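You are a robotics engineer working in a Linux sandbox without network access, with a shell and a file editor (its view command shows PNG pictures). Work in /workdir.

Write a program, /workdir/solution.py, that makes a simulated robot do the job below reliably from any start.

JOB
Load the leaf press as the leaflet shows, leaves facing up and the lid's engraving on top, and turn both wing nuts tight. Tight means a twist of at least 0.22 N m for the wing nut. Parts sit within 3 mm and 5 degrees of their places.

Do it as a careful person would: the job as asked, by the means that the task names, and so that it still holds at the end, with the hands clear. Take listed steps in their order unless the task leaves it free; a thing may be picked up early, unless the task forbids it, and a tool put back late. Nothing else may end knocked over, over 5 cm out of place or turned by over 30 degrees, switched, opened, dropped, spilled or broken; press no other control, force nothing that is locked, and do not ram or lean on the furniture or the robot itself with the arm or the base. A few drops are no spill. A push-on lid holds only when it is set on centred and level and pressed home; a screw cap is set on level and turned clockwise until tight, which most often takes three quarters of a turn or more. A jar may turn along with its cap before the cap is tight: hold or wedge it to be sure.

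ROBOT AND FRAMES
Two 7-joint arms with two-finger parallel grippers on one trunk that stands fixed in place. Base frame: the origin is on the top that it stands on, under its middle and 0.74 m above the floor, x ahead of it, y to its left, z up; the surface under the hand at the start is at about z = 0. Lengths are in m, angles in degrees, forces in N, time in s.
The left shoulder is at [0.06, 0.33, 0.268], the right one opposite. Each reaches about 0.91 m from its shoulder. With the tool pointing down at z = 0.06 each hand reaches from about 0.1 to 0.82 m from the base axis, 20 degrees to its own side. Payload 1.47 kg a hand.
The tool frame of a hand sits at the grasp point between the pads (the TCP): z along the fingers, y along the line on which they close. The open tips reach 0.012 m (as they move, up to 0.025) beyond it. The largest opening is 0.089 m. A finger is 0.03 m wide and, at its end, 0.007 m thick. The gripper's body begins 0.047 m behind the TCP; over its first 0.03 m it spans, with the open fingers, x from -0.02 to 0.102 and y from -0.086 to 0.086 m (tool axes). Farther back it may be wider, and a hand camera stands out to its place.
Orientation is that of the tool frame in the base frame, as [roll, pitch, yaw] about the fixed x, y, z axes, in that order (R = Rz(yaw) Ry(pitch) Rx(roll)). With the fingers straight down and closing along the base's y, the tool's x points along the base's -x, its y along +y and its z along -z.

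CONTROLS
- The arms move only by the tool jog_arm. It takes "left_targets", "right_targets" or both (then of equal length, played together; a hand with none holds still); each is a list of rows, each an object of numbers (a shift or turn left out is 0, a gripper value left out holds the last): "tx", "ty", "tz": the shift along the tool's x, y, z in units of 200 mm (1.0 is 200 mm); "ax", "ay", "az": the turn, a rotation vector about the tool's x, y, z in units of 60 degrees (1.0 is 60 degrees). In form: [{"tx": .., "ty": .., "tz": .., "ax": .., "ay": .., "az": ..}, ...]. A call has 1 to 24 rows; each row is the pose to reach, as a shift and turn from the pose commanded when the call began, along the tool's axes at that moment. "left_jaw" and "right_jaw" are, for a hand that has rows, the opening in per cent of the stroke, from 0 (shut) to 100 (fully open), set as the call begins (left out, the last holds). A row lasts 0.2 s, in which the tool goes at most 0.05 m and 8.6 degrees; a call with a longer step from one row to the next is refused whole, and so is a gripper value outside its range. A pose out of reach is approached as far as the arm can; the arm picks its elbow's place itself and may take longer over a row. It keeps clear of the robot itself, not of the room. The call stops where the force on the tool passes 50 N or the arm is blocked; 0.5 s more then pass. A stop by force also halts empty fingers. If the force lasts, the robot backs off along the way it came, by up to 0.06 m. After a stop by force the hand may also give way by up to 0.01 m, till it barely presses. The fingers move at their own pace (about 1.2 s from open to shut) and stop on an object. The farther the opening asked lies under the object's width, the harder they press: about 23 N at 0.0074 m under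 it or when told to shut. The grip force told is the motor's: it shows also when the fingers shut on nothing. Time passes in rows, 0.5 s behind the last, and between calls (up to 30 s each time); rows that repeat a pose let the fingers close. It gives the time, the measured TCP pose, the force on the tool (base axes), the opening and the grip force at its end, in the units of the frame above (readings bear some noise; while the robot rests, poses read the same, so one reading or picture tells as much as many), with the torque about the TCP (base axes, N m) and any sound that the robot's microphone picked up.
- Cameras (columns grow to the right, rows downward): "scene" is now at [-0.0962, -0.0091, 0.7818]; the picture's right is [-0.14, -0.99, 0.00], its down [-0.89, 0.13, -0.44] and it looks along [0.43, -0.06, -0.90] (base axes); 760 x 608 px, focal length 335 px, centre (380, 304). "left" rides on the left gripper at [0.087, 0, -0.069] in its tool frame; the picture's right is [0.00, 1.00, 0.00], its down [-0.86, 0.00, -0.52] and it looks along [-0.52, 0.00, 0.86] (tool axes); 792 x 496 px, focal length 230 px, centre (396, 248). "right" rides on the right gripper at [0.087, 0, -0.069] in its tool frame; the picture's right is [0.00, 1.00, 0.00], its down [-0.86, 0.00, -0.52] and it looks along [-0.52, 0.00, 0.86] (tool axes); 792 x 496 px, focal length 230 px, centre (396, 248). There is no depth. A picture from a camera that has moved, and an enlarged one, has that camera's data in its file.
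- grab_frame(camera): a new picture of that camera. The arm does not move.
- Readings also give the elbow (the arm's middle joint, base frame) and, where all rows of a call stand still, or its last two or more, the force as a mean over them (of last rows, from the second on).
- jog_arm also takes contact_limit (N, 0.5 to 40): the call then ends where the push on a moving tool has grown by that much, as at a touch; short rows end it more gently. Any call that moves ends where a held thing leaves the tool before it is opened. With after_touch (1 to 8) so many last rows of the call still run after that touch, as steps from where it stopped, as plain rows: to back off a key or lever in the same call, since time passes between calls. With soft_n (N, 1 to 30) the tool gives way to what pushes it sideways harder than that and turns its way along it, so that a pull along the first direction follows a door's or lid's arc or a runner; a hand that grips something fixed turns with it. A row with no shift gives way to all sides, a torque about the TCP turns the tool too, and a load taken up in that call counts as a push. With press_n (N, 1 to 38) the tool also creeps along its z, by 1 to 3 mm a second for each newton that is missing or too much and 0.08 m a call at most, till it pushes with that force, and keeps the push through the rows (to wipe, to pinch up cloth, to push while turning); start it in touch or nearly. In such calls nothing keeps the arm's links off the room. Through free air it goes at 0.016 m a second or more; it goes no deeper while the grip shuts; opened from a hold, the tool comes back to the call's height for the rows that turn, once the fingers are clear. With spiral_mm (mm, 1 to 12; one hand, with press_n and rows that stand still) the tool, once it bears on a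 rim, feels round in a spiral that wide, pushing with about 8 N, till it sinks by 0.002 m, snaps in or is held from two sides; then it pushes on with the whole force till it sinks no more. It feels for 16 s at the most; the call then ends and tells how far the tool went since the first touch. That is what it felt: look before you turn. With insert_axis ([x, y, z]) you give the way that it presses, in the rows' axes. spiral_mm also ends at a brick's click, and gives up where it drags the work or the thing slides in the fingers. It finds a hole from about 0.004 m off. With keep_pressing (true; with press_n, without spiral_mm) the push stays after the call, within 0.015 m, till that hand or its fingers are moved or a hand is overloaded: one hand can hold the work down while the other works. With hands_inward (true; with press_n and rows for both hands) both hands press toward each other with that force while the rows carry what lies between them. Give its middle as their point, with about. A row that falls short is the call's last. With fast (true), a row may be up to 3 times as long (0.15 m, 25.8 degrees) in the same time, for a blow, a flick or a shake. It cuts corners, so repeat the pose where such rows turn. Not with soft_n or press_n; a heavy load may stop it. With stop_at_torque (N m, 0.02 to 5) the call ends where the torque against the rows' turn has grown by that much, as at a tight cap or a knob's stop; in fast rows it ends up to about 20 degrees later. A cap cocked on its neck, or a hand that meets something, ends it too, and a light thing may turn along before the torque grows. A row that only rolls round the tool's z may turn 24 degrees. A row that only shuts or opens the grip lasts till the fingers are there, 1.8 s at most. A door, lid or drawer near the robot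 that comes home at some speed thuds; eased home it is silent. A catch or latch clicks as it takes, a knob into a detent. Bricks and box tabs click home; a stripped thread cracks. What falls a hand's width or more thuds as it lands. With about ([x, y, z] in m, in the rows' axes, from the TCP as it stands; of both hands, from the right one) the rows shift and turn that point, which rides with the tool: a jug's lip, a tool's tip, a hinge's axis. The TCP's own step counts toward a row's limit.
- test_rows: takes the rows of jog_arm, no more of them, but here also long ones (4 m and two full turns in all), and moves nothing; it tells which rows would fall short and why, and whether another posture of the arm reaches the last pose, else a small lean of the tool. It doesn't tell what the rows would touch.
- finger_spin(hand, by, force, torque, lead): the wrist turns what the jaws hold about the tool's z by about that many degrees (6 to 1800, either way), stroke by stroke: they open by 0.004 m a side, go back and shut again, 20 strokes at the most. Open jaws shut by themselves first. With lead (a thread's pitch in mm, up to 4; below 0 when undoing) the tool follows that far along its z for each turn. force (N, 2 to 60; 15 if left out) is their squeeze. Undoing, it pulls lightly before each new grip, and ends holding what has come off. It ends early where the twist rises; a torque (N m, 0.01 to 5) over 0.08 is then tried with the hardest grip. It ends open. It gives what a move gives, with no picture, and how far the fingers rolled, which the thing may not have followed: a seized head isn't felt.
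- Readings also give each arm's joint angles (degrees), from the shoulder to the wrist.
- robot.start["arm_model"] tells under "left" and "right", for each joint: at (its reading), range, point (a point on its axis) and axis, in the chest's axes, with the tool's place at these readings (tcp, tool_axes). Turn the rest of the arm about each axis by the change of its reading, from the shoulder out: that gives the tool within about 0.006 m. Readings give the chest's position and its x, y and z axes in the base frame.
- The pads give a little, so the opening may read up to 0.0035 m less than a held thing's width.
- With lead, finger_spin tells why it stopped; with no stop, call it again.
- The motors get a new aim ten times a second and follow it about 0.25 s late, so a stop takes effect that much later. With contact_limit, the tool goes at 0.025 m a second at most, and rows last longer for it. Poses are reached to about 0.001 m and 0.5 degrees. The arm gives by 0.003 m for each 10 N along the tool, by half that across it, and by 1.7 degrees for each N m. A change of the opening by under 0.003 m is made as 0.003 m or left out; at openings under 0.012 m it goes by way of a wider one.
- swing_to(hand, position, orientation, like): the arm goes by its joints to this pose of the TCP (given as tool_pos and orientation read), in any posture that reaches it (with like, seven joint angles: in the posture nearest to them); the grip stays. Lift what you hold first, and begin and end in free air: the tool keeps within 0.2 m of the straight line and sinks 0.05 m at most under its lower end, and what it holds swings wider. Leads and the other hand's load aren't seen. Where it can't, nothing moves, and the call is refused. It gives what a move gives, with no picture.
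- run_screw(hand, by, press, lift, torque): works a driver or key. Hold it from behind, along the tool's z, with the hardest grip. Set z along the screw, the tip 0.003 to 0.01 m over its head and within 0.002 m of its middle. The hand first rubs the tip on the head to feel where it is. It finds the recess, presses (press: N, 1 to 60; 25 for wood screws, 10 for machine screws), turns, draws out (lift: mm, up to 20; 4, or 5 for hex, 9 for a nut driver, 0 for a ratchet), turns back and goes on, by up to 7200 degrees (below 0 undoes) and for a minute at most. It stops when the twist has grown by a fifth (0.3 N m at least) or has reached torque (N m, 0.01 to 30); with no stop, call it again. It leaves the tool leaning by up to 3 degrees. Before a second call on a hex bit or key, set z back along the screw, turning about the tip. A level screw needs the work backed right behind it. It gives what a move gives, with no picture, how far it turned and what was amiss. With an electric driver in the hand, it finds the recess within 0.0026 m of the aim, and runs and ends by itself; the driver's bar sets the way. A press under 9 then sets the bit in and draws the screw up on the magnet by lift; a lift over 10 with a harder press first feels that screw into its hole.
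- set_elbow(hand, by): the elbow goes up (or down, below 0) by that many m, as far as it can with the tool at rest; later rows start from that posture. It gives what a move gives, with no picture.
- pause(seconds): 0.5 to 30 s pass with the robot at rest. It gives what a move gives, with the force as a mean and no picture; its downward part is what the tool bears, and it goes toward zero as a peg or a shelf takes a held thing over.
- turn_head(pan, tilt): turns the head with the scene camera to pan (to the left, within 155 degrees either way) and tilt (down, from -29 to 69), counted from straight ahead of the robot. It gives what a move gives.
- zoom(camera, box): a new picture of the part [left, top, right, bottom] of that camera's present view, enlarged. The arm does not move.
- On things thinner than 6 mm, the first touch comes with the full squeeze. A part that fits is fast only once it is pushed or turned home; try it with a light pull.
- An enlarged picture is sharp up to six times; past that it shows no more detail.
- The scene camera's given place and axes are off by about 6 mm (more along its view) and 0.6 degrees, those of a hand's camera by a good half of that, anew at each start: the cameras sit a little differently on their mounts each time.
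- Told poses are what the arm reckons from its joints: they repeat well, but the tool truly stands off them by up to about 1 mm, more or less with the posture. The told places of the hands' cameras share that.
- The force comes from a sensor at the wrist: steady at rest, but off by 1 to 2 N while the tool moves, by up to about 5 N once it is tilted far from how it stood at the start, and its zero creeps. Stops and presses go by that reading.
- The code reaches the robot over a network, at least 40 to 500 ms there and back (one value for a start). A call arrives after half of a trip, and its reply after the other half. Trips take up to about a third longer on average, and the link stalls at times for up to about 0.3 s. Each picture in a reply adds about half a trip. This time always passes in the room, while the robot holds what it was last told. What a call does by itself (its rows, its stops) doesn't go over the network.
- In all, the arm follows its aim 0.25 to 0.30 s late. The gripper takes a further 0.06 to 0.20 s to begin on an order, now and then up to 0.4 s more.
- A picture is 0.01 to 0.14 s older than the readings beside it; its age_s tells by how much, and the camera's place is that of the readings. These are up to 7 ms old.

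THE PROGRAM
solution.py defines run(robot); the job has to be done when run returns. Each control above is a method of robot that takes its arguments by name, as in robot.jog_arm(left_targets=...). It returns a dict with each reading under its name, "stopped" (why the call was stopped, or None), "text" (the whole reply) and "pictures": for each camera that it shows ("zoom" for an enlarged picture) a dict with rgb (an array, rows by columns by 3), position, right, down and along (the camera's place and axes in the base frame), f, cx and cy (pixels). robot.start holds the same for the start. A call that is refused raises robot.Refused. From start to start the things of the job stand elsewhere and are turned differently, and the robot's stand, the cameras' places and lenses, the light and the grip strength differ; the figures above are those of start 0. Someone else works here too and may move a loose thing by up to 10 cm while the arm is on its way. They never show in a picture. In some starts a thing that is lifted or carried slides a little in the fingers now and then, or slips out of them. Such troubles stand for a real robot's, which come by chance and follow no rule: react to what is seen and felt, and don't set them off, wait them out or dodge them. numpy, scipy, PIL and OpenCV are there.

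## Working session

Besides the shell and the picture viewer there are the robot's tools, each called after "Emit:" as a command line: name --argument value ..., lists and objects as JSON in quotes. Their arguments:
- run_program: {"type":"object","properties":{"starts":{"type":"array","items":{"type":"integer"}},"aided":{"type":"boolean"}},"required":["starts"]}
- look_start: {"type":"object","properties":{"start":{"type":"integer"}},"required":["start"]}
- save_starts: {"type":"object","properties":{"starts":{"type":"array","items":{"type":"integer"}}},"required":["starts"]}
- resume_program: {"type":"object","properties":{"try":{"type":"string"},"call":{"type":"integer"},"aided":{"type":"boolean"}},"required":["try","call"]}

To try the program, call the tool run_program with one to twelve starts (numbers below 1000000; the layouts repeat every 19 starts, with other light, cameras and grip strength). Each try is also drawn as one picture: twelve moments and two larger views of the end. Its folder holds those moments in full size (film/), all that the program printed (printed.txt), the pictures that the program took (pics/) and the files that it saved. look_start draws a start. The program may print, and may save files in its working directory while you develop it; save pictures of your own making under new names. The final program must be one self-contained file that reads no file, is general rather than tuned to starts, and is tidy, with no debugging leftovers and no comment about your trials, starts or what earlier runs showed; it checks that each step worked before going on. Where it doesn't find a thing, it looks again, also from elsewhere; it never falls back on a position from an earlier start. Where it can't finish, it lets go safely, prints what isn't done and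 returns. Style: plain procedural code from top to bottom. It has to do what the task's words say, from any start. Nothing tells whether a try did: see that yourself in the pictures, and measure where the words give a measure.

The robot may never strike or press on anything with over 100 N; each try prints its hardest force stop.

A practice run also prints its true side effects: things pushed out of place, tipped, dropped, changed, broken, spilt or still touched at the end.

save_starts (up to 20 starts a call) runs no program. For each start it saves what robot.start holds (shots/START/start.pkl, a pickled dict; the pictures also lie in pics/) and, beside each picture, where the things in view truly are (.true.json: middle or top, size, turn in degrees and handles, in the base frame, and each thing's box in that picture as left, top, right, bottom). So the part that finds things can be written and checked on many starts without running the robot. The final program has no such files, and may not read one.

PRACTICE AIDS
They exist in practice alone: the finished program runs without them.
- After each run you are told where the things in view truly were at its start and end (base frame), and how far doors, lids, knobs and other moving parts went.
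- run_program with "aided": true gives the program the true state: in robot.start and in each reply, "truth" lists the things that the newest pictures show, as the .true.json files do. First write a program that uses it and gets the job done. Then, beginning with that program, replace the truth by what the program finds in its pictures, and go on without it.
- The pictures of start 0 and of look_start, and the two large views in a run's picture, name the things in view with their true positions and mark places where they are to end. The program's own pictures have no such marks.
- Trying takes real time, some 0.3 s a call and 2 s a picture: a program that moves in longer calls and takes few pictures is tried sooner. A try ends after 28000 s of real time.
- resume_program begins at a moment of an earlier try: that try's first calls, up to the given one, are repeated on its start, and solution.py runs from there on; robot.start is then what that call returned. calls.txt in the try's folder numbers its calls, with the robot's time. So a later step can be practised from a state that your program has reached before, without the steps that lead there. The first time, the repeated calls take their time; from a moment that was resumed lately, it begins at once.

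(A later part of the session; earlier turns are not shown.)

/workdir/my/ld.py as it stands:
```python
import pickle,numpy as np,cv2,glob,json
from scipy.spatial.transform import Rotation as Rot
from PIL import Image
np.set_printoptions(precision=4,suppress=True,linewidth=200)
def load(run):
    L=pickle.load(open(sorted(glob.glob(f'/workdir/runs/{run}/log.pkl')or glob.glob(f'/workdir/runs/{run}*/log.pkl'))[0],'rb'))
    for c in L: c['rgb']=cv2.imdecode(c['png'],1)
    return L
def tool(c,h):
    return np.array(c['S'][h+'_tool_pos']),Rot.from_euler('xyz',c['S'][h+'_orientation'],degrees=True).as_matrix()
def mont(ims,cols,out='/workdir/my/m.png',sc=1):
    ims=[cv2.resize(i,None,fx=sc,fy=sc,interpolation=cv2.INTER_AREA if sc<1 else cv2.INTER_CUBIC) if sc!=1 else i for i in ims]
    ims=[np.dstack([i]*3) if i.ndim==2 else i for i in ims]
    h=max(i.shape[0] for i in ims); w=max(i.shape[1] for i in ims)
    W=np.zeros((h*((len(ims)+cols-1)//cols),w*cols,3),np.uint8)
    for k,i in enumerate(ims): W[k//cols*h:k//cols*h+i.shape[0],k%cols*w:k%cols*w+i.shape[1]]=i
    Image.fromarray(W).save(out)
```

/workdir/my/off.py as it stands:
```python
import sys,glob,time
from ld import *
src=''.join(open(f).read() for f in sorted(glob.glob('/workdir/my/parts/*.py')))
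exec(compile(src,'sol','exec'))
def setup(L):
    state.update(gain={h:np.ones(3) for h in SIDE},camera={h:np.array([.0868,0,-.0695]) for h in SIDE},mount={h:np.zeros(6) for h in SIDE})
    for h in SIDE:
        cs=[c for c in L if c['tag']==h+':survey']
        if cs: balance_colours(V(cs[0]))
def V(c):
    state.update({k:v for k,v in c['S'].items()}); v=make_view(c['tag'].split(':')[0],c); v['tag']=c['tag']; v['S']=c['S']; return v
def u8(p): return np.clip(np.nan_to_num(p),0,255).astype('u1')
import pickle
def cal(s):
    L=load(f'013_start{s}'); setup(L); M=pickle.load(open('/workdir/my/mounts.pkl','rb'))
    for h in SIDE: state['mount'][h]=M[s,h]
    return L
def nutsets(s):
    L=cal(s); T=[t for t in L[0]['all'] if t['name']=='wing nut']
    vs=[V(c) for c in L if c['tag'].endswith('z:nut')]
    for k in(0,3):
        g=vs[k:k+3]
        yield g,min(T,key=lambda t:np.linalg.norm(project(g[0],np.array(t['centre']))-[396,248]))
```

```bash
cd /workdir/my; cat parts/j_job.py; cat off2.py fn.sh t8.py
```

```text
# ---------------------------------------------------------------- the steps of the job

def place_press():
    """Sees to it that the press stands along the board's free middle, with no nut beside it."""
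    for _ in range(5):
        take_stock()
        press, board = loose("base")[0], state["board"]
        x, y, _ = to_local(board, press["at"])
        good = -0.03 < x < 0.07 and abs(y) < 0.025 and abs(wrap(heading(board["axes"].T @ press["axes"][:, 0]) - 90, 180)) < 15
        places = [dict(press, cost=-1)] * int(good and lean_of(press) < 1)
        places += [dict(press, at=from_local(board, [x, 0, THICK["base"]]), axes=board["axes"] @ turn("z", 90), cost=abs(x - 0.02) * 10)
                   for x in np.arange(-0.02, 0.061, 0.01)]

        def in_the_way(place):
            return [thing for thing in state["things"] if thing["kind"] not in ("base", "washer")
                    and min(gap_to(place, point) for point in top_points(thing)[::5]) < (0.022 if thing["kind"] == "nut" else 0.012)]

        place = min(places, key=lambda place: place["cost"] + sum(2 if thing["kind"] == "nut" else 5 for thing in in_the_way(place)))
        nuts = [thing for thing in in_the_way(place) if thing["kind"] == "nut"]
        if nuts:
            nut = max(nuts, key=lambda nut: gap_to(press, nut["at"]))
            examine(use(hands_for(nut["at"])[0]), nut)
            move_nut(nut, top_points(place))
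        elif place["cost"] < 0:
            return
        else:
            move_press(press, place)
    raise Trouble("the press doesn't stand clear")


def plan_plate_pick(plate):
    """Looks at a plate and returns a hand and a grip for it, an upright one if either hand has one."""
    for most_cost in (1.8, np.inf):
        for hand in hands_for(plate["at"]):
            examine(use(hand), plate)
            grip = first_in_reach(hand, [grip for grip in plate_grips(hand, plate) if grip["cost"] < most_cost], 50)
            if grip:
                return hand, grip
    raise Trouble(f"neither hand can get at the {plate['kind']}")


def move_press(press, place):
    hand, grip = plan_plate_pick(press)
    pick(hand, press, grip)
    poses = [tool_for(dict(place, axes=place["axes"] @ turn("z", flip))) for flip in (0, 180)]
    option = first_in_reach(hand, by_cost([{"poses": [pose], "cost": abs(wrist_angle(hand, pose) - state[hand + "_joint angles"][6])} for pose in poses]))
    if option is None:
        raise Trouble("the base's place is out of reach")
    set_down(hand, option["poses"][0], low_carry(hand, option["poses"][0]))
    examine(hand, press)


def measure_held_plate(hand):
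    """Finds how the plate sits in the fingers from its edges and its near hole, and returns the picture."""
    width, height = 2 * state["lens"][hand][2]
    view = photo(hand, (0.21 * width, 0, 0.79 * width, 0.58 * height))
    shape, plate = outline(LENGTH, WIDTH, holes=True), held_thing()
    if plate["kind"] == "felt":
        shape[:, 1] *= (state[hand + "_opening"] + 0.0005) / WIDTH  # the squeeze narrows it all along
    shape = shape[to_local(tool(hand), from_local(plate, shape[:, :3]))[:, 0] > 0.025]
    plate = fit_outline([view], plate, shape, (0.007, 0.004, 0.002, 0.0008), (0.006, 0.006, 0.002, 0.05, 0.05, 0.05))
    if support(view, plate, shape, 0.0008) < 0.35:
        raise Trouble(f"the {plate['kind']} doesn't sit in the fingers as it should")
    state["held"].update(at=to_local(tool(hand), plate["at"]), axes=tool(hand)["axes"].T @ plate["axes"])
    return view


def search_pattern(pose):
    """The pose itself, then poses a little beside it."""
    shifts = sorted(((x, y) for x in range(-3, 4) for y in range(-1, 2)), key=lambda shift: np.hypot(shift[0], 1.2 * shift[1]))
    return [offset(pose, turn("z", yaw_of(pose)) @ [0.001 * x, 0.001 * y, 0]) for x, y in shifts[:17]]


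def slip_over_bolts(hand, place):
    """From the place at which the held thing would rest on the bolts' tips, feels its way down past them."""
    for trial in search_pattern(place):
        start = offset(tool_for(trial), 0.003 * UP)
        carry(hand, start, 0)
        align(hand, start)
        feel(hand, -0.012 * UP, 3)
        if held_thing()["kind"] in THICK:
            measure_held_plate(hand)
        thing = held_thing()
        if thing["at"][2] < place["at"][2] - 0.0045 and lean_of(thing) < 2.5:
            return
        move(hand, [offset(tool(hand), UP * (place["at"][2] + 0.004 + 0.0015 * lean_of(thing) - thing["at"][2]))])
    raise Trouble(f"the {state['held']['thing']['kind']} doesn't go over the bolts")


def lower_to(hand, height):
    """Lowers the held thing along the bolts till it lies with its top at a height."""
    drop = held_thing()["at"][2] - height
    if drop > 0.008:
        feel(hand, UP * (0.005 - drop), 8, 0.003)
    feel(hand, UP * (height - 0.001 - held_thing()["at"][2]), 3)
    if held_thing()["at"][2] > height + 0.005:
        raise Trouble(f"the {state['held']['thing']['kind']} sticks on the bolts")
    release(hand)


def lay_plate(kind):
    place_press()
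    press = loose("base")[0]
    plate = min(loose(kind), key=lambda plate: plate["at"][1])
    hand, grip = plan_plate_pick(plate)
    if press.get("seen_by") != hand:
        examine(hand, press)
    pick(hand, plate, grip)
    press["seen_by"] = None
    tips = bolt_tips(press)
    places = [{"at": tips.mean(0) + THICK[kind] * UP, "axes": press["axes"] @ turn("z", flip)} for flip in (0, 180)]
    place = min(places, key=lambda place: abs(wrap(yaw_of(tool_for(place)) - 90 * SIDE[hand])))
    ahead = -turn("z", yaw_of(tool_for(place)))[:, 0]
    near = max(tips, key=lambda tip: tip @ ahead)
    sight = near - from_local(tool_for(place), state["camera"][hand])
    hidden = (0.008 + THICK[kind]) * max(sight @ ahead / -sight[2] + 0.3, 0)
    carry(hand, offset(tool_for(place), 0.008 * UP - (0.028 + hidden) * ahead))
    seen = find_bolt(measure_held_plate(hand), near, 0.003)
    if seen is None:
        raise Trouble("the press isn't where it was")
    slip_over_bolts(hand, offset(place, seen - near))
    lower_to(hand, stack_top()["at"][2] + THICK[kind])
    forget(plate)
    state["needed"].remove(kind)
    state.update(top=kind, stack=state["stack"] + THICK[kind])


def check_stack():
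    """Sees that the newest layer lies flat on the others, with both bolts through it."""
    take_stock()
    press = loose("base")[0]
    examine(use(min(SIDE, key=lambda hand: tool(hand)["at"][2])), press)
    if lean_of(press) > 1:
        raise Trouble(f"the {state['top']} doesn't lie flat")


def load_layer(number):
    if state["stack"] < sum(THICK[kind] for kind in LAYERS[:number]) - 0.001:
        lay_plate(LAYERS[number - 1])
    check_stack()


def load_washer(end):
    take_stock()
    press, washer = loose("base")[0], max(loose("washer"), key=lambda washer: washer["at"][2])
    for hand in SIDE:
        examine(use(hand), washer)
        points, grips = obstacles(washer["at"], washer), []
        for yaw in range(0, 360, 30):
            pose = pointing_down(washer["at"] + UP * (fingertip(WASHER_SIZE) - WASHER_THICK - 0.001), yaw)
            spare = room(pose, points, 0.034, WASHER_SIZE) - 0.0004
            if spare > -0.002:
                grips.append({"poses": [backed_off(pose, max(-spare, 0))], "opening": 0.034, "width": WASHER_SIZE, "least": 0.019,
                              "squeeze": 0.018, "on_floor": spare < 0.001, "cost": abs(wrap(yaw - yaw_of(tool(hand))))})
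        grip = first_in_reach(hand, by_cost(grips))
        if grip:
            break
    else:
        raise Trouble("neither hand can get at a washer")
    pick(hand, washer, grip)
    facing = held_thing()["axes"]
    state["held"]["back"] = tool_for({"at": stack_top()["at"] + WASHER_THICK * UP, "axes": facing})
    tip = free_bolt(hand, press, end)
    place = {"at": tip + WASHER_THICK * UP, "axes": held_thing()["axes"]}
    carry(hand, offset(tool_for(place), 0.01 * UP))
    slip_over_bolts(hand, place)
    seat = np.r_[tip[:2], stack_top()["at"][2] + WASHER_THICK]
    lower_to(hand, seat[2])
    forget(washer)
    seen = washer_in_view(hand, seat)
    if seen is None or np.linalg.norm(seen["at"] - seat) > 0.0025:
        raise Trouble("the washer doesn't lie round its bolt")
    state["needed"].remove("washer")


def free_bolt(hand, press, end):
    """The tip of a bolt, seen from straight above."""
    for _ in range(2):
        tip = bolt_tips(press)[end]
        look_down_on(hand, tip, 0.15)
        seen = find_bolt(close_up(hand, tip, 0.012), tip, 0.005)
        if seen is not None:
            return seen
        examine(hand, press)
    raise Trouble("can't make out the bolt")


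def stand_up(nut):
    """Pinches a lying nut by its wing tips and, with the hand tilted, stands it on the lid. False if it can't be pinched so."""
    grip = first_in_reach("left", pinches(nut, obstacles(nut["at"], nut)))
    if grip is None:
        return False
    pick("left", nut, grip)
    lid, options = stack_top()["at"], []
    for yaw, tilt in ((120, 70), (135, 70), (105, 70), (120, 62), (150, 70), (90, 70)):
        pose = pointing_down(lid, yaw, tilt)
        body = to_local(tool("left"), top_points(held_thing())) @ pose["axes"].T
        pose["at"] = lid - np.r_[body[:, :2].mean(0), body[:, 2].min()]
        options.append({"poses": [pointing_down(np.r_[pose["at"][:2], CARRY_HEIGHT], yaw), pose]})
    option = first_in_reach("left", options)
    if option is None:
        raise Trouble("the left hand can't be tilted over the lid")
    carry("left", option["poses"][0])
    set_down("left", option["poses"][1])
    move("left", [offset(tool("left"), 0.04 * UP)])
    return True


def grip_wings(nut):
    """Centres an upright nut under the left hand by a pinch on its tips, then takes its wings flat between the fingers."""
    poses = [pointing_down(nut["at"] + NUT_GRIP_HEIGHT * UP, heading(nut["axes"][:, 0]) + flip) for flip in (0, 180)]
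    flats = min(poses, key=lambda pose: abs(wrist_angle("left", pose) - 70))
    tips = dict(flats, axes=turn("z", -90) @ flats["axes"])
    if np.linalg.norm(tool("left")["at"] - flats["at"]) > 0.01:
        travel("left", hover_over(tips), 0.046)
        descend("left", tips)
        if feel("left", UP * (tips["at"][2] - tool("left")["at"][2]), 3):
            raise Trouble("a finger came down on the wing nut")
    else:
        move("left", [tips])
    span = set_jaws("left", NUT_SPAN - 0.003)
    gripped = state["left_gripper_force"] > 5
    set_jaws("left", 0.046)
    if not gripped or abs(span - NUT_SPAN) > 0.002:
        raise Trouble("the wing nut isn't between the fingers")
    move("left", [flats])
    if not 0.002 < set_jaws("left", 0) < 0.005:
        set_jaws("left", 0.046)
        raise Trouble("the fingers didn't close on the wings")


def start_nut(nut, end):
    """Takes an upright nut by its wings and sets it on a bolt, till a light pull shows that the thread holds it."""
    grip_wings(nut)
    pose = tool("left")
    state["held"] = {"hand": "left", "thing": nut, "back": pose, "opening": 0.046,
                     "at": np.array([0, 0, pose["at"][2] - nut["at"][2]]), "axes": pose["axes"].T @ level(nut["at"], pose["axes"])["axes"]}
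    tip = free_bolt("left", loose("base")[0], end)
    pose = pointing_down(tip + UP * (NUT_HEIGHT / 2 + state["held"]["at"][2]), from_shoulder("left", tip)[1] + 270)
    carry("left", offset(pose, 0.012 * UP))
    for trial in search_pattern(pose)[:9]:
        start = offset(trial, 0.004 * UP)
        carry("left", start, 0)
        align("left", start)
        unloaded = control("pause", seconds=0.6)["left_ft_force"][2]
        if feel("left", -0.008 * UP, 3):
            seated = tool("left")
            move("left", [offset(seated, 0.004 * UP)])
            if control("pause", seconds=0.6)["left_ft_force"][2] < unloaded - 0.7:
                move("left", [offset(seated, 0.0005 * UP)])
                forget(nut)
                state["held"] = None
                state["needed"].remove("nut")
                state["nuts_on"].append(end)
                return
        move("left", [offset(tool("left"), UP * (start["at"][2] - tool("left")["at"][2]))])
    raise Trouble("the wing nut doesn't take the thread")


def run_down():
    """Turns the nut in the left hand clockwise, half a turn a grip, till it is tight. Pressing down keeps the press from turning along."""
    for _ in range(20):
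        start = tool("left")
        unloaded = state["left_wrist_torque"][2]
        stroke = min(180, state["left_joint angles"][6] + 150)
        jog("left", [start] * 4, press_n=PRESS_DOWN)
        pressed = tool("left")
        stop = jog("left", [dict(pressed, axes=turn("z", -stroke * part / 24) @ pressed["axes"]) for part in range(1, 25)],
                   press_n=PRESS_DOWN, stop_at_torque=TIGHT)
        end = tool("left")
        twist = state["left_wrist_torque"][2] - unloaded
        for _ in range(6):
            if state["left_wrist_torque"][2] - unloaded < 0.1:
                break
            jog("left", [dict(tool("left"), axes=turn("z", 2.5) @ tool("left")["axes"])] * 2, press_n=PRESS_DOWN)
        set_jaws("left", 0.046)
        if twist > 0.85 * TIGHT:
            move("left", [hover_over(tool("left"))])
            return
        turned = (yaw_of(start) - yaw_of(end) + 90) % 360 - 90
        grip_wings({"at": start["at"] - UP * (NUT_GRIP_HEIGHT + 0.001 * turned / 360), "axes": turn("z", yaw_of(end))})
    raise Trouble("the wing nut doesn't get tight")


def nut_on_bolt(end):
    take_stock()
    press = loose("base")[0]
    examine(use("left"), press)
    tip, seat = bolt_tips(press)[end], stack_top()["at"][2] + WASHER_THICK
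    nut = nut_in_view("left", np.r_[tip[:2], seat + 0.011], (seat, tip[2]))
    if nut is None or lean_of(nut) > 25 or np.hypot(*(nut["at"] - tip)[:2]) > 0.004:
        raise Trouble("can't see the wing nut on its bolt")
    return nut


def load_nut(end):
    if end in state["nuts_on"]:
        grip_wings(nut_on_bolt(end))
        return run_down()
    for _ in range(5):
        take_stock()
        nut = min(loose("nut"), key=lambda nut: np.linalg.norm(nut["at"] - stack_top()["at"]))
        examine(use("left" if from_shoulder("left", nut["at"])[0] < 0.68 else "right"), nut)
        if lean_of(nut) < 20 and nut["at"][2] > 0.045:
            start_nut(nut, end)
            return run_down()
        if not (use("left") and stand_up(nut)):
            move_nut(nut, np.zeros((0, 3)))
    raise Trouble("the wing nut doesn't stand up")


def persist(step, *arguments):
    """Does a step, and after a mishap does it again."""
    for attempts_left in range(6, -1, -1):
        try:
            return step(*arguments)
        except Trouble as trouble:
            if not attempts_left:
                raise
            print(f"Trying again: {trouble}.")
            recover()


def begin(robot):
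    state.clear()
    state.update(robot.start, robot=robot, things=[], held=None, top="base", stack=0.0, nuts_on=[], turning_line=0.32,
                 needed=[*LAYERS, "washer", "washer", "base", "nut", "nut"], random=np.random.default_rng(0),
                 gain={}, mount={}, camera={}, lens={})
    for hand in SIDE:
        picture, pose = robot.start["pictures"][hand], tool(hand)
        state["gain"][hand], state["mount"][hand] = np.ones(3), np.zeros(6)
        state["camera"][hand] = to_local(pose, picture["position"])
        state["lens"][hand] = (pose["axes"].T @ np.column_stack([picture["right"], picture["down"], picture["along"]]),
                               picture["f"], np.array([picture["cx"], picture["cy"]]))


def run(robot):
    begin(robot)
    steps = [("set up the left camera", prepare, "left"), ("set up the right camera", prepare, "right")]
    steps += [(f"lay layer {number} ({kind})", load_layer, number) for number, kind in enumerate(LAYERS, 1)]
    steps += [(f"lay the {side} washer", load_washer, end) for end, side in enumerate(("right", "left"))]
    steps += [(f"screw on the {side} wing nut", load_nut, end) for end, side in enumerate(("right", "left"))]
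    steps += [("check that the right wing nut is still tight", load_nut, 0)]
    for done, (_, step, argument) in enumerate(steps):
        try:
            persist(step, argument)
        except Trouble as trouble:
            print(f"Stopped: {trouble}. Not done: " + "; ".join(name for name, _, _ in steps[done:]) + ".")
            break
    else:
        print("The leaf press is loaded and both wing nuts are tight.")
    for finish in (recover, lambda: park("left"), lambda: park("right")):
        try:
            finish()
        except Trouble as trouble:
            print(f"Couldn't get a hand clear: {trouble}.")
from off import *
def VV(c):
    h=c['tag'].split(':')[0]
    state.setdefault('gain',{}); state.setdefault('mount',{}); state.setdefault('camera',{})
    state['gain'][h]=c['gain']; state['mount'][h]=c['mount']; state['camera'][h]=c['camera']; state['table_warmth']=c['tw']
    return V(c)
def at_call(L,n): return [c for c in L if c['call']==n][0]
c () 
{ 
    awk -v a=$2 -v b=$3 '{n=$1+0; if ($1=="fit") {if(on) print} else {on=(n>=a&&n<=b); if(on&&$2!="test"&&$3!="pause") print}}' $1/calls2.txt | sed "s/jog_arm //; s/stopped in row/SIR/; s/(right hand): //; s/(left hand): //; s/the force on the tool changed.*/force/; s/'contact_limit'/cl/; s/\(_jaw': [0-9]*\)\.[0-9]*/\1/; s/, /,/g" | cut -c1-175
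}
from off2 import *
ims=[]
for a in sys.argv[1:]:
    r,n=a.split(':'); L=load(r); c=[c for c in L if c['call']<=int(n)][-1]; ims.append(c['rgb'])
mont(ims,2,sc=0.8)
```

```bash
cd /workdir/runs; ls; . ../my/fn.sh; cat ../my/off.py; grep -n "felt\|STOP\|!!" 017_start1/trace.txt | head -70
```

```text
002_start0
003_start0
004_start0
005_start0
006_start0
007_start0
008_start0
009_start0
010_start0
011_start0
012_start0
013_start14
013_start17
013_start18
013_start2
013_start5
013_start8
014_start2
015_start0
016_start0
017_start0
017_start1
017_start17
017_start18
017_start2
017_start8
import sys,glob,time
from ld import *
src=''.join(open(f).read() for f in sorted(glob.glob('/workdir/my/parts/*.py')))
exec(compile(src,'sol','exec'))
def setup(L):
    state.update(gain={h:np.ones(3) for h in SIDE},camera={h:np.array([.0868,0,-.0695]) for h in SIDE},mount={h:np.zeros(6) for h in SIDE})
    for h in SIDE:
        cs=[c for c in L if c['tag']==h+':survey']
        if cs: balance_colours(V(cs[0]))
def V(c):
    state.update({k:v for k,v in c['S'].items()}); v=make_view(c['tag'].split(':')[0],c); v['tag']=c['tag']; v['S']=c['S']; return v
def u8(p): return np.clip(np.nan_to_num(p),0,255).astype('u1')
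import pickle
def cal(s):
    L=load(f'013_start{s}'); setup(L); M=pickle.load(open('/workdir/my/mounts.pkl','rb'))
    for h in SIDE: state['mount'][h]=M[s,h]
    return L
def nutsets(s):
    L=cal(s); T=[t for t in L[0]['all'] if t['name']=='wing nut']
    vs=[V(c) for c in L if c['tag'].endswith('z:nut')]
    for k in(0,3):
        g=vs[k:k+3]
        yield g,min(T,key=lambda t:np.linalg.norm(project(g[0],np.array(t['centre']))-[396,248]))
7:  61  112.9   = sightings felt [214, -402, 22]:0.99 [406, 26, 22]:0.98 [234, -388, 60]:0.86 [408, 6, 60]:0.85
22: 117  186.2   = examine r felt [ 214.6 -401.8   27. ] yaw 90.6 lean 0.0 | err [-0.4  0.2] yaw 0.6 tilt 0 z [0.021, 0.027]
24: 125  204.9   STOP stopped in row 1 (right hand): the held thing left the tool; the commanded pose is now the measured one
25: 125  204.9   = pick r felt [-0.9  0.  15. ] yaw -270 lean 0 o 0.0508 g 7.1
26: 126  206.8   STOP stopped in row 5 (right hand): the held thing left the tool; the commanded pose is now the measured one
27: 126  206.8   !! load_layer the right arm was stopped: stopped in row 5 (right hand): the held thing left the tool; the commanded pose is now the measured one
30: 134  212.1   = sightings felt [408, 26, 22]:0.98 [214, -402, 22]:0.98 [410, 6, 60]:0.86 [234, -388, 60]:0.85
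31: 138  221.3   = examine r felt [ 214.6 -402.3   27. ] yaw 90.5 lean 0.0 | err [ 0.6 -0.3] yaw -0.5 tilt 0 z [0.021, 0.027]
36: 151  242.6   = pick r felt [-0.8  0.  14.9] yaw -270 lean 0 o 0.0488 g 4.2
45: 181  292.4   !! measure_held_plate the felt doesn't sit in the fingers as it should
48: 196  327.0   = examine r felt [ 215.7 -401.3   27. ] yaw 90.2 lean 0.0 | err [ 0.7 -0.3] yaw 0.2 tilt 0 z [0.021, 0.027]
53: 210  351.2   STOP stopped in row 1 (right hand): the held thing left the tool; the commanded pose is now the measured one
54: 210  351.2   = pick r felt [-0.   0.  13.7] yaw -270 lean 0 o 0.0504 g 10.1
55: 211  352.5   STOP stopped in row 5 (right hand): the held thing left the tool; the commanded pose is now the measured one
56: 211  352.5   !! load_layer the right arm was stopped: stopped in row 5 (right hand): the held thing left the tool; the commanded pose is now the measured one
59: 219  357.7   = sightings felt [408, 26, 22]:0.98 [216, -404, 22]:0.97 [234, -388, 60]:0.85 [410, 6, 60]:0.84
60: 223  367.3   = examine r felt [ 216.5 -402.6   27. ] yaw 89.3 lean 0.0 | err [0.5 0.4] yaw 0.3 tilt 0 z [0.021, 0.027]
65: 236  388.0   = pick r felt [-0.6 -0.  14.8] yaw 89 lean 0 o 0.0484 g 4.2
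121: 384  634.9   = examine l felt [407.4  24.2  27. ] yaw 90.5 lean 0.0 | err [-0.6  0.2] yaw 0.5 tilt 0 z [0.021, 0.027]
126: 397  653.0   = pick l felt [-0.1  0.  15.3] yaw -270 lean 0 o 0.0464 g 6.0
131: 405  665.0   !! measure_held_plate the felt doesn't sit in the fingers as it should
134: 418  686.9   = examine l felt [407.4  23.9  27. ] yaw 89.9 lean 0.0 | err [-0.6 -0.1] yaw -0.1 tilt 0 z [0.021, 0.027]
139: 431  706.4   = pick l felt [-0.4  0.  14.1] yaw 90 lean 0 o 0.0476 g 5.1
140: 432  707.6   STOP stopped in row 3 (left hand): the held thing left the tool; the commanded pose is now the measured one
141: 432  707.6   !! load_layer the left arm was stopped: stopped in row 3 (left hand): the held thing left the tool; the commanded pose is now the measured one
144: 445  725.5   = sightings felt [406, 25, 22]:0.98 [406, 5, 60]:0.85
145: 452  752.3   = examine l felt [406.7  24.9  27. ] yaw 90.0 lean 0.0 | err [-0.3  0.9] yaw -0.0 tilt 0 z [0.021, 0.027]
150: 465  770.4   = pick l felt [-0.5  0.  14.2] yaw 90 lean 0 o 0.0488 g 3.6
155: 478  790.7   !! measure_held_plate the felt doesn't sit in the fingers as it should
158: 491  812.3   = examine l felt [407.4  24.7  27. ] yaw 89.9 lean 0.0 | err [-0.6  0.7] yaw -0.1 tilt 0 z [0.021, 0.027]
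163: 505  831.5   !! pick the fingers missed the felt
166: 511  839.0   = examine l felt [408.   24.9  27. ] yaw 89.7 lean 0.0 | err [-0.   0.9] yaw -0.3 tilt 0 z [0.021, 0.027]
168: 518  851.8   = pick l felt [-0.   0.  14.8] yaw 90 lean 0 o 0.0484 g 4.5
181: 551  895.7   !! pick the fingers missed the lid
220: 696 1115.4     !! pick the fingers missed the nut
253: 866 1446.1   !! load_nut the wing nut doesn't stand up
286:1037 1782.9   !! load_nut the wing nut doesn't stand up
293:1065 1840.7     !! pick the fingers missed the nut
297:1082 1865.9   !! examine the nut isn't where it was
333:1270 2230.1   !! load_nut the wing nut doesn't stand up
366:1437 2564.8   !! load_nut the wing nut doesn't stand up
```

```bash
cd /workdir/runs; . ../my/fn.sh; c 017_start1 120 127; echo; c 017_start1 146 153;echo;  c 017_start1 205 212; echo; c 017_start1 426 433; echo; c 017_start1 500 506; echo; c 017_start1 546 552; grep -h "pick [lr] \(felt\|red\|green\|yellow\|lid\)" 017_start*/trace.txt | cut -c1-120; ls 017_start1 | head -30; head -30 017_start1/printed.txt
```

```text
120 194.4 right n15 {'right_jaw': 76} [214.4,-402.1,130.2] [179.9,-0.1,-89.3] F[0.0,0.2,-0.2] T0.0 o0.068 g0.3 J[-52,-75,31,177,31,78,39]  
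   fit [ 214.8 -402.    27.3] lean 0.0 sup 1.00
123 200.8 right n3 {cl: 6} [215.0,-401.8,46.7] [-179.9,0.1,-89.4] F[-0.5,0.2,0.1] T0.01 o0.068 g0.0 J[20,-116,-88,181,-88,116,111]  
124 202.8 right n6 {cl: 3} [215.6,-402.5,42.2] [179.9,-0.1,-89.4] F[-0.3,-0.4,0.2] T-0.01 o0.068 g0.1 J[20,-116,-91,181,-90,116,110]  
125 204.9 right n1 {'right_jaw': 52} [215.6,-402.7,42.0] [-180.0,0.0,-89.5] F[-0.1,0.0,-0.2] T0.0 o0.0508 g7.1 J[19,-116,-91,181,-90,116,110] SIR 1 the held thing left the too
126 206.8 right n5 {} [215.4,-402.4,130.6] [-180.0,0.2,-89.5] F[-0.1,0.0,-0.1] T0.0 o0.0467 g0.1 J[34,-103,-53,173,-55,107,117] SIR 5 the held thing left the tool; the command

146 232.7 right n21 {'right_jaw': 76} [214.1,-402.0,130.1] [-179.7,0.2,-89.3] F[0.0,0.1,-0.8] T0.0 o0.068 g0.1 J[13,-83,-41,176,-41,86,99]  
   fit [ 214.3 -402.8   27.3] lean 0.1 sup 1.00
149 238.3 right n3 {cl: 6} [215.2,-402.2,46.7] [179.9,0.0,-89.8] F[-0.2,-0.3,-0.1] T-0.01 o0.068 g0.0 J[20,-106,-84,181,-84,106,111]  
150 240.3 right n6 {cl: 3} [214.9,-402.8,41.5] [179.9,-0.1,-89.8] F[-0.3,-0.1,-0.1] T0.0 o0.068 g0.1 J[19,-115,-91,181,-90,115,111]  
151 242.6 right n1 {'right_jaw': 52} [215.4,-403.1,41.9] [179.6,0.0,-89.7] F[-0.9,-0.3,0.8] T0.0 o0.0488 g4.2 J[20,-115,-90,181,-90,116,111]  
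152 245.0 right n5 {} [214.1,-402.3,129.5] [179.6,0.0,-89.7] F[-0.4,-0.1,-0.2] T0.0 o0.0488 g4.3 J[34,-102,-53,173,-55,107,118]  
153 248.6 right n15 {} [295.2,-322.8,130.0] [179.4,0.0,11.2] F[-0.6,-0.2,0.2] T0.01 o0.0488 g4.0 J[75,-96,-62,162,-65,105,48]  

205 341.5 right n21 {'right_jaw': 76} [215.1,-400.8,129.6] [179.9,0.0,-90.0] F[-0.4,0.2,-0.2] T-0.01 o0.0684 g0.0 J[-2,-73,-27,178,-26,75,87]  
   fit [ 215.1 -401.3   27.3] lean 0.1 sup 1.00
208 347.1 right n3 {cl: 6} [216.5,-401.3,47.6] [-179.9,0.3,-89.6] F[-0.5,0.1,-0.4] T0.0 o0.0684 g0.0 J[20,-103,-83,181,-83,103,111]  
209 349.1 right n7 {cl: 3} [216.6,-401.3,41.0] [180.0,0.2,-89.6] F[-0.5,0.0,-0.1] T0.0 o0.0684 g0.0 J[20,-116,-91,181,-90,116,111]  
210 351.2 right n1 {'right_jaw': 52} [216.5,-401.3,40.7] [180.0,0.2,-89.6] F[-0.1,-0.5,1.8] T-0.05 o0.0504 g10.1 J[20,-115,-91,181,-90,115,111] SIR 1 the held thing left the t
211 352.5 right n5 {} [216.3,-400.8,129.9] [-179.9,0.1,-89.6] F[-0.3,0.3,-0.3] T0.0 o0.0472 g0.2 J[34,-102,-53,173,-55,107,118] SIR 5 the held thing left the tool; the command

426 695.7 left n11 {'left_jaw': 76} [406.9,24.5,129.9] [180.0,-0.2,-89.7] F[0.5,-0.3,0.6] T0.0 o0.068 g0.1 J[-74,-15,113,126,18,49,-62]  
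   fit [407.1  24.2  27.4] lean 0.0 sup 1.00
429 701.4 left n3 {cl: 6} [407.5,24.0,47.3] [179.9,0.0,-90.1] F[0.4,-0.2,1.0] T0.0 o0.068 g0.1 J[-86,-27,127,128,34,40,-73]  
430 703.4 left n7 {cl: 3} [407.7,23.7,41.3] [179.9,0.0,-90.2] F[0.7,0.0,1.0] T0.0 o0.068 g0.1 J[-86,-28,128,128,36,40,-74]  
431 706.4 left n1 {'left_jaw': 52} [407.6,23.6,41.1] [179.8,-0.1,-90.1] F[0.4,0.0,0.9] T0.0 o0.0476 g5.1 J[-86,-28,128,128,36,40,-74]  
432 707.6 left n5 {} [407.1,24.1,115.7] [-179.9,0.2,-90.1] F[0.5,0.0,0.7] T0.01 o0.0467 g0.1 J[-76,-17,116,127,21,47,-64] SIR 3 the held thing left the tool; the commanded pos
433 708.4 left n1 {'left_jaw': 52} [407.4,23.9,115.8] [-179.9,0.3,-90.1] F[0.4,-0.3,0.8] T0.0 o0.0467 g0.1 J[-76,-17,116,127,21,48,-64]  

   fit [407.1  24.6  27.3] lean 0.1 sup 1.00
502 826.8 left n3 {cl: 6} [407.6,25.6,46.9] [179.8,0.2,-90.4] F[0.3,-0.6,0.7] T0.01 o0.0684 g0.0 J[-86,-27,127,128,34,40,-73]  
503 828.6 left n6 {cl: 3} [408.8,25.2,40.7] [179.9,0.2,-90.4] F[0.1,-0.4,0.9] T0.0 o0.0684 g0.1 J[-87,-28,128,128,35,40,-74]  
504 830.4 left n1 {'left_jaw': 52} [408.1,25.6,41.7] [179.9,0.1,-90.4] F[-1.0,0.2,3.1] T0.04 o0.044 g17.0 J[-87,-28,128,128,35,40,-74]  
505 831.5 left n1 {'left_jaw': 76} [407.9,25.4,40.9] [179.9,0.1,-90.4] F[0.0,-0.6,1.0] T0.01 o0.0677 g0.1 J[-87,-28,128,128,35,40,-74]  
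506 832.3 left n1 {'left_jaw': 76} [407.9,25.4,40.9] [179.9,0.1,-90.4] F[0.0,-0.5,0.8] T0.0 o0.0677 g0.0 J[-87,-28,128,128,35,40,-74]  

   fit [312.7  24.5  49.6] lean 0.2 sup 0.96
548 891.2 left n3 {cl: 6} [312.4,24.7,61.6] [180.0,0.7,-89.5] F[-0.2,-0.6,0.7] T0.0 o0.0677 g0.0 J[-27,18,75,142,-31,38,-16]  
549 893.1 left n6 {cl: 3} [312.9,25.4,55.5] [180.0,0.7,-89.5] F[0.1,-0.4,1.1] T0.01 o0.0677 g0.0 J[-24,19,73,142,-32,37,-15]  
550 894.4 left n1 {'left_jaw': 58} [312.8,25.2,55.6] [180.0,0.7,-89.5] F[0.2,-0.5,1.3] T0.0 o0.0516 g0.1 J[-24,19,73,142,-32,37,-16]  
551 895.7 left n1 {'left_jaw': 76} [312.8,25.2,55.5] [180.0,0.7,-89.5] F[0.2,-0.7,0.8] T0.01 o0.0677 g0.0 J[-24,19,73,142,-32,37,-16]  
552 896.5 left n1 {'left_jaw': 76} [312.8,25.2,55.6] [180.0,0.7,-89.5] F[0.2,-0.6,0.9] T0.01 o0.0677 g0.0 J[-24,19,73,142,-32,37,-16]  
 171  256.1   = pick l felt [ 0.1 -0.  13.8] yaw -269 lean 0 o 0.0489 g 3.5
 212  314.0   = pick l felt [-0.4  0.  14.3] yaw -269 lean 0 o 0.0484 g 3.5
 255  373.1   = pick l felt [ 0.3 -0.  14.9] yaw -269 lean 0 o 0.0489 g 3.4
 293  426.0   = pick r red [-0.  -0.  15.3] yaw -89 lean 0 o 0.0541 g 18.0
 332  490.1   = pick l yellow [ 0.1  0.  15.4] yaw -270 lean 0 o 0.0541 g 17.3
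 375  551.3   = pick r green [ 0.4  0.  15.6] yaw -89 lean 0 o 0.0541 g 17.1
 419  624.2   = pick l felt [-0.7 -0.  14.8] yaw -270 lean 0 o 0.0489 g 3.8
 450  664.6   = pick l lid [0.4 0.  8.9] yaw -269 lean 0 o 0.0541 g 17.7
 125  204.9   = pick r felt [-0.9  0.  15. ] yaw -270 lean 0 o 0.0508 g 7.1
 151  242.6   = pick r felt [-0.8  0.  14.9] yaw -270 lean 0 o 0.0488 g 4.2
 210  351.2   = pick r felt [-0.   0.  13.7] yaw -270 lean 0 o 0.0504 g 10.1
 236  388.0   = pick r felt [-0.6 -0.  14.8] yaw 89 lean 0 o 0.0484 g 4.2
 272  445.1   = pick r red [ 0.4  0.  15.5] yaw -270 lean 0 o 0.054 g 17.6
 313  509.7   = pick l yellow [-0.1 -0.  15.4] yaw -270 lean 0 o 0.054 g 18.1
 357  581.2   = pick r green [ 0.1 -0.  15.3] yaw -269 lean 0 o 0.054 g 17.9
 397  653.0   = pick l felt [-0.1  0.  15.3] yaw -270 lean 0 o 0.0464 g 6.0
 431  706.4   = pick l felt [-0.4  0.  14.1] yaw 90 lean 0 o 0.0476 g 5.1
 465  770.4   = pick l felt [-0.5  0.  14.2] yaw 90 lean 0 o 0.0488 g 3.6
 518  851.8   = pick l felt [-0.   0.  14.8] yaw 90 lean 0 o 0.0484 g 4.5
 564  913.7   = pick l lid [0.3 0.  8.2] yaw -270 lean 0 o 0.054 g 18.8
 136  229.0   = pick r felt [-0.4 -0.  14.5] yaw -270 lean 0 o 0.0485 g 4.0
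 168  276.2   = pick r red [ 0.6  0.  15.6] yaw -269 lean 0 o 0.054 g 17.9
 204  328.3   = pick r yellow [ 0.3 -0.  15.5] yaw -89 lean 0 o 0.054 g 18.1
 239  377.9   = pick r green [ 0.3 -0.  15.7] yaw -270 lean 0 o 0.054 g 18.1
 331  511.5   = pick r felt [ 0.3 -0.  14.9] yaw -89 lean 0 o 0.0451 g 17.5
 359  545.2   = pick r felt [-0.1  0.  14.8] yaw -89 lean 0 o 0.0511 g 10.7
 408  611.3   = pick r lid [ 0.3 -0.   8.2] yaw -93 lean 0 o 0.054 g 16.4
 201  287.4   = pick l felt [ 1.1  0.  16.5] yaw -270 lean 12 o 0.0482 g 3.9
 240  341.5   = pick l felt [-0.7 -0.  14.6] yaw -270 lean 0 o 0.049 g 4.7
 279  394.9   = pick r red [-0.1 -0.  15.3] yaw -90 lean 0 o 0.054 g 18.3
 319  458.5   = pick l yellow [ 0.1  0.  15.1] yaw 90 lean 0 o 0.054 g 18.1
 357  509.5   = pick r green [ 0.1  0.  15.3] yaw -90 lean 0 o 0.054 g 17.8
 401  580.0   = pick l felt [-0.9  0.  14.5] yaw 90 lean 0 o 0.049 g 4.2
 439  635.6   = pick l felt [ 0.5 -0.  15.2] yaw -270 lean 0 o 0.049 g 3.3
 470  676.1   = pick l lid [-0.2  0.   8.7] yaw -270 lean 0 o 0.054 g 16.2
 131  192.1   = pick r felt [-0.4  0.  14.6] yaw -86 lean 0 o 0.0483 g 4.0
 169  246.5   = pick r felt [ 0.4 -0.  15. ] yaw -86 lean 0 o 0.0489 g 4.8
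 202  297.4   = pick r red [-19.8   0.   15.2] yaw -86 lean 0 o 0.054 g 3.5
 246  363.5   = pick l yellow [-0.8  0.  14.9] yaw -266 lean 0 o 0.054 g 3.3
 289  430.9   = pick r green [-0.2 -0.  14.9] yaw -266 lean 0 o 0.054 g 4.0
 330  500.1   = pick l felt [-0.3 -0.  14.3] yaw -266 lean 0 o 0.0483 g 3.6
 369  556.1   = pick l felt [ 0.   0.  14.8] yaw -266 lean 0 o 0.0489 g 4.8
 399  597.2   = pick l lid [0.  0.  8.3] yaw -267 lean 0 o 0.054 g 3.3
calls.txt
calls2.txt
film
film.png
log.pkl
pics
printed.txt
solution.py
state_0.pkl
state_26.pkl
state_261.pkl
state_294.pkl
state_337.pkl
state_377.pkl
state_53.pkl
state_539.pkl
state_588.pkl
state_616.pkl
state_643.pkl
trace.txt
Trying again: the right arm was stopped: stopped in row 5 (right hand): the held thing left the tool; the commanded pose is now the measured one.
Trying again: the felt doesn't sit in the fingers as it should.
Trying again: the right arm was stopped: stopped in row 5 (right hand): the held thing left the tool; the commanded pose is now the measured one.
Trying again: the felt doesn't sit in the fingers as it should.
Trying again: the left arm was stopped: stopped in row 3 (left hand): the held thing left the tool; the commanded pose is now the measured one.
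Trying again: the felt doesn't sit in the fingers as it should.
Trying again: the fingers missed the felt.
Trying again: the fingers missed the lid.
Trying again: the fingers missed the nut.
Trying again: the wing nut doesn't stand up.
Trying again: the wing nut doesn't stand up.
Trying again: the fingers missed the nut.
Trying again: the nut isn't where it was.
Trying again: the wing nut doesn't stand up.
Stopped: the wing nut doesn't stand up. Not done: screw on the right wing nut; screw on the left wing nut; check that the right wing nut is still tight.
```

```bash
cd /workdir/runs; . ../my/fn.sh; c 017_start1 396 412 | cut -c1-150; echo; c 017_start17 329 334| cut -c1-170; echo; c 017_start17 357 372| cut -c1-150; echo; c 017_start8 200 208| cut -c1-150; grep -n "!!\|STOP" 017_start17/trace.txt | cut -c1-150 | head -40; grep "'right_jaw': 52" 017_start17/calls2.txt | cut -c1-200
```

```text
396 651.5 left n6 {cl: 3} [407.8,24.1,41.7] [-179.9,-0.1,-89.9] F[0.5,0.0,0.8] T0.0 o0.068 g0.1 J[-13,29,55,128,-38,40,-22]  
397 653.0 left n1 {'left_jaw': 52} [407.9,24.1,42.3] [-179.9,-0.1,-89.9] F[0.6,-0.1,2.0] T-0.01 o0.0464 g6.0 J[-13,29,55,128,-38,41,-22]  
398 654.6 left n5 {} [407.1,23.7,129.1] [-179.9,-0.1,-89.9] F[0.4,0.0,0.6] T0.0 o0.0464 g6.4 J[-28,18,72,126,-23,50,-31]  
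399 657.1 left n9 {} [321.8,-158.8,101.9] [179.9,-0.1,-89.6] F[0.3,-0.1,0.3] T0.0 o0.0464 g6.4 J[15,38,55,104,-36,57,-4]  
   fit [ 321.7 -158.3   85.9] lean 0.2 sup 1.00
402 660.3 left n4 {} [321.6,-188.9,97.5] [179.9,0.0,-89.2] F[0.6,0.2,0.5] T0.0 o0.0464 g7.0 J[22,42,52,97,-38,60,-3]  
403 663.5 left n13 {cl: 3} [321.7,-188.7,85.9] [179.9,0.0,-89.2] F[0.2,0.0,0.8] T0.0 o0.0464 g6.7 J[22,43,51,98,-38,59,-2]  
   fit [ 321.3 -188.3   68.5] lean 1.3 sup 0.80
406 666.7 left n4 {} [321.1,-188.9,129.6] [179.9,0.0,-89.2] F[0.2,-0.1,0.8] T0.0 o0.0464 g6.3 J[21,39,54,96,-35,63,-4]  
407 669.2 left n9 {} [408.8,24.0,129.3] [-179.6,-0.1,-90.1] F[0.4,-0.1,0.7] T0.0 o0.0464 g6.7 J[-27,18,71,126,-23,50,-32]  
408 673.0 left n2 {cl: 6} [407.7,24.1,49.9] [179.9,0.1,-90.0] F[0.4,-0.3,0.5] T-0.01 o0.0464 g6.1 J[-14,28,56,128,-36,42,-23]  
409 676.0 left n15 {cl: 3} [407.5,23.8,42.4] [179.9,0.0,-90.1] F[0.2,0.2,1.2] T-0.01 o0.0464 g6.5 J[-13,29,55,128,-38,41,-22] SIR 12 force
410 677.0 left n2 {} [407.6,23.7,42.4] [179.9,0.0,-90.0] F[0.4,0.2,1.2] T0.0 o0.0464 g6.9 J[-13,29,55,128,-38,41,-22]  
411 678.5 left n1 {'left_jaw': 76} [407.6,23.7,42.4] [179.9,0.0,-90.0] F[0.5,0.2,0.7] T0.0 o0.068 g0.0 J[-13,29,55,128,-38,41,-22]  
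412 679.7 left n3 {} [406.9,24.2,72.9] [179.9,0.0,-90.0] F[0.2,0.0,0.6] T0.0 o0.068 g0.1 J[-17,25,60,128,-32,44,-26]  

329 508.3 right n3 {cl: 6} [442.2,-70.1,46.8] [-179.9,0.1,91.0] F[0.6,-0.7,-0.7] T0.0 o0.0679 g0.0 J[-18,26,52,128,-33,40,-33]  
330 510.1 right n6 {cl: 3} [442.7,-70.3,42.0] [180.0,0.1,91.0] F[1.0,-0.5,-0.7] T0.0 o0.0679 g0.1 J[-17,27,51,128,-34,39,-33]  
331 511.5 right n1 {'right_jaw': 52} [443.2,-70.1,41.9] [179.9,0.1,91.0] F[0.9,-0.3,-0.7] T0.0 o0.0451 g17.5 J[-17,27,51,128,-34,39,-32]  
332 512.5 right n5 {} [442.6,-70.9,93.4] [179.8,0.1,91.0] F[0.9,-0.5,-0.7] T-0.01 o0.0468 g0.0 J[-25,20,60,128,-25,45,-38] SIR 2 the held thing left the tool; the command
333 513.2 right n1 {'right_jaw': 52} [442.5,-70.7,93.4] [179.9,0.2,91.0] F[0.7,-0.3,-0.8] T-0.01 o0.0468 g0.1 J[-25,20,60,128,-25,45,-38]  
334 514.4 right n3 {} [442.5,-71.1,129.7] [179.9,0.2,91.0] F[0.5,-0.3,-0.5] T-0.01 o0.0468 g0.1 J[-30,14,66,127,-18,49,-44]  

357 541.2 right n3 {cl: 6} [443.4,-69.9,46.7] [-180.0,0.2,90.8] F[0.7,-0.5,-0.5] T-0.01 o0.0679 g0.0 J[-91,-28,125,128,36,41,-82]  
358 543.0 right n6 {cl: 3} [443.3,-69.9,41.5] [-180.0,0.2,90.8] F[0.6,-0.5,-0.3] T-0.01 o0.0679 g0.1 J[-92,-29,126,128,37,40,-83]  
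359 545.2 right n1 {'right_jaw': 52} [443.3,-69.9,41.8] [-179.6,0.0,90.8] F[0.3,-0.6,0.6] T0.0 o0.0511 g10.7 J[-92,-29,126,128,37,41,-83] SIR 1 the he
360 546.8 right n5 {} [442.8,-69.9,130.1] [-179.5,0.0,90.8] F[0.7,-0.4,-0.7] T-0.01 o0.0485 g4.6 J[-78,-18,110,126,23,51,-73]  
361 549.4 right n10 {} [368.4,-310.8,101.5] [-179.7,-0.1,90.1] F[0.8,-0.4,-0.8] T-0.01 o0.0485 g4.6 J[-39,-25,45,158,26,44,-106]  
   fit [ 368.  -310.5   85. ] lean 0.1 sup 0.92
364 552.2 right n4 {} [368.2,-281.6,98.6] [-179.7,0.1,89.6] F[1.0,-0.6,-0.6] T-0.01 o0.0485 g4.7 J[-36,-25,48,157,27,43,-101]  
365 553.8 right n5 {} [368.6,-280.4,98.6] [-179.7,0.1,90.1] F[0.8,-0.4,-0.7] T-0.01 o0.0485 g3.7 J[-36,-25,48,157,27,43,-101]  
366 555.4 right n5 {} [368.7,-281.6,98.2] [-179.7,0.1,90.1] F[0.5,-0.4,-0.5] T-0.01 o0.0485 g4.0 J[-36,-25,48,157,27,43,-102]  
367 557.0 right n5 {} [369.0,-280.9,99.4] [-179.7,0.1,90.1] F[0.8,-0.3,-0.6] T0.0 o0.0485 g3.9 J[-36,-25,48,157,27,44,-101]  
368 558.6 right n5 {} [368.4,-281.9,98.2] [179.6,-0.2,90.1] F[0.7,-0.1,-0.5] T0.0 o0.0485 g4.2 J[-36,-25,48,158,28,43,-102]  
369 560.2 right n5 {} [368.8,-280.9,99.0] [-179.7,0.1,90.1] F[1.2,-0.5,-0.6] T-0.01 o0.0485 g4.3 J[-36,-25,48,157,27,43,-101]  
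370 563.4 right n13 {cl: 3} [368.1,-281.2,86.3] [-179.7,0.1,90.1] F[0.8,-0.4,-0.7] T-0.01 o0.0485 g4.5 J[-37,-22,49,158,26,40,-101]  
   fit [ 367.9 -280.9   69.7] lean 0.7 sup 0.85

200 290.1 right n3 {cl: 6} [334.3,-322.9,46.7] [-179.8,-0.1,93.9] F[0.1,-0.1,-0.2] T0.0 o0.0681 g0.1 J[72,-66,-82,161,-74,69,-42]  
201 291.9 right n6 {cl: 3} [334.5,-323.4,41.2] [-179.8,-0.1,93.9] F[0.3,0.4,-0.2] T0.0 o0.0681 g0.1 J[73,-65,-84,161,-76,69,-41]  
202 297.4 right n1 {'right_jaw': 58} [334.5,-323.4,41.2] [-179.8,-0.1,93.9] F[0.3,0.4,-0.2] T0.0 o0.054 g3.5 J[73,-65,-84,161,-76,69,-41]  
203 299.0 right n5 {} [334.0,-323.1,130.3] [-179.8,-0.1,93.9] F[0.1,0.2,-0.4] T0.01 o0.054 g3.5 J[69,-70,-63,158,-58,81,-45]  
204 301.4 right n9 {} [344.2,-137.1,100.7] [-179.8,-0.3,94.3] F[0.2,-0.1,-0.1] T0.01 o0.054 g3.3 J[111,-47,-77,148,-54,60,-20]  
   fit [ 345.6 -156.6   86.4] lean 0.8 sup 1.00
207 304.3 right n4 {} [341.9,-108.5,95.3] [179.5,0.0,94.3] F[0.2,-0.3,-0.3] T0.0 o0.054 g3.8 J[118,-44,-80,146,-54,57,-16]  
208 305.9 right n5 {} [342.2,-108.7,95.2] [179.0,0.1,93.8] F[0.1,0.3,-0.2] T0.01 o0.054 g3.0 J[118,-44,-80,146,-55,58,-15]  
86: 276  431.4   !! pick the fingers missed the felt
91: 290  451.7   !! pick the fingers missed the felt
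96: 304  472.3   !! pick the fingers missed the felt
101: 318  492.6   !! pick the fingers missed the felt
107: 332  512.5   STOP stopped in row 2 (right hand): the held thing left the tool; the commanded pose is now the measured one
108: 332  512.5   !! load_layer the right arm was stopped: stopped in row 2 (right hand): the held thing left the tool; the commanded pose is now the 
117: 359  545.2   STOP stopped in row 1 (right hand): the held thing left the tool; the commanded pose is now the measured one
131: 395  593.4   !! pick the fingers missed the lid
151: 451  682.1   !! load_washer the left arm fell short
156: 469  707.2   STOP stopped in row 1 (left hand): the held thing left the tool; the commanded pose is now the measured one
157: 470  708.4   !! pick the fingers missed the washer
164: 488  727.7   !! load_washer the left arm fell short
171: 513  759.2   !! load_washer the left arm fell short
178: 537  788.5   !! load_washer the left arm fell short
185: 561  817.8   !! load_washer the left arm fell short
192: 585  847.1   !! load_washer the left arm fell short
136 229.0 jog_arm right n1 {'right_jaw': 52.80898876404495} [249.8, -495.9, 41.5] [-179.8, 0.1, -89.7] F[0.4, 0.5, 0.5] T0.02 o0.0485 g4.0 J[-67, -21, 33, 172, 25, 28, 32]  
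275 430.2 jog_arm right n1 {'right_jaw': 52.80898876404495} [444.4, -59.4, 59.4] [174.4, 5.9, 91.9] F[0.3, -0.2, -0.7] T0.0 o0.0473 g0.0 J[-11, 24, 50, 127, -40, 43, -25]  
289 450.7 jog_arm right n1 {'right_jaw': 52.80898876404495} [442.9, -70.1, 40.6] [180.0, 0.0, 90.7] F[1.3, -0.7, -1.0] T-0.01 o0.0516 g0.0 J[-12, 25, 46, 129, -30, 37, -35]  
303 471.1 jog_arm right n1 {'right_jaw': 52.80898876404495} [443.0, -70.5, 40.7] [-179.8, 0.0, 90.9] F[1.0, -0.6, -0.8] T0.01 o0.0475 g0.1 J[-14, 25, 47, 129, -31, 38, -35]  
317 491.6 jog_arm right n1 {'right_jaw': 52.80898876404495} [442.2, -69.9, 40.6] [179.9, 0.0, 91.1] F[1.1, -0.5, -1.2] T-0.01 o0.0497 g0.0 J[-16, 27, 50, 129, -34, 38, -33]  
331 511.5 jog_arm right n1 {'right_jaw': 52.80898876404495} [443.2, -70.1, 41.9] [179.9, 0.1, 91.0] F[0.9, -0.3, -0.7] T0.0 o0.0451 g17.5 J[-17, 27, 51, 128, -34, 39, -32]  
333 513.2 jog_arm right n1 {'right_jaw': 52.58426966292135} [442.5, -70.7, 93.4] [179.9, 0.2, 91.0] F[0.7, -0.3, -0.8] T-0.01 o0.0468 g0.1 J[-25, 20, 60, 128, -25, 45, -38]  
359 545.2 jog_arm right n1 {'right_jaw': 52.80898876404495} [443.3, -69.9, 41.8] [-179.6, 0.0, 90.8] F[0.3, -0.6, 0.6] T0.0 o0.0511 g10.7 J[-92, -29, 126, 128, 37, 41, -83] stopped in row 1 (right han
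```

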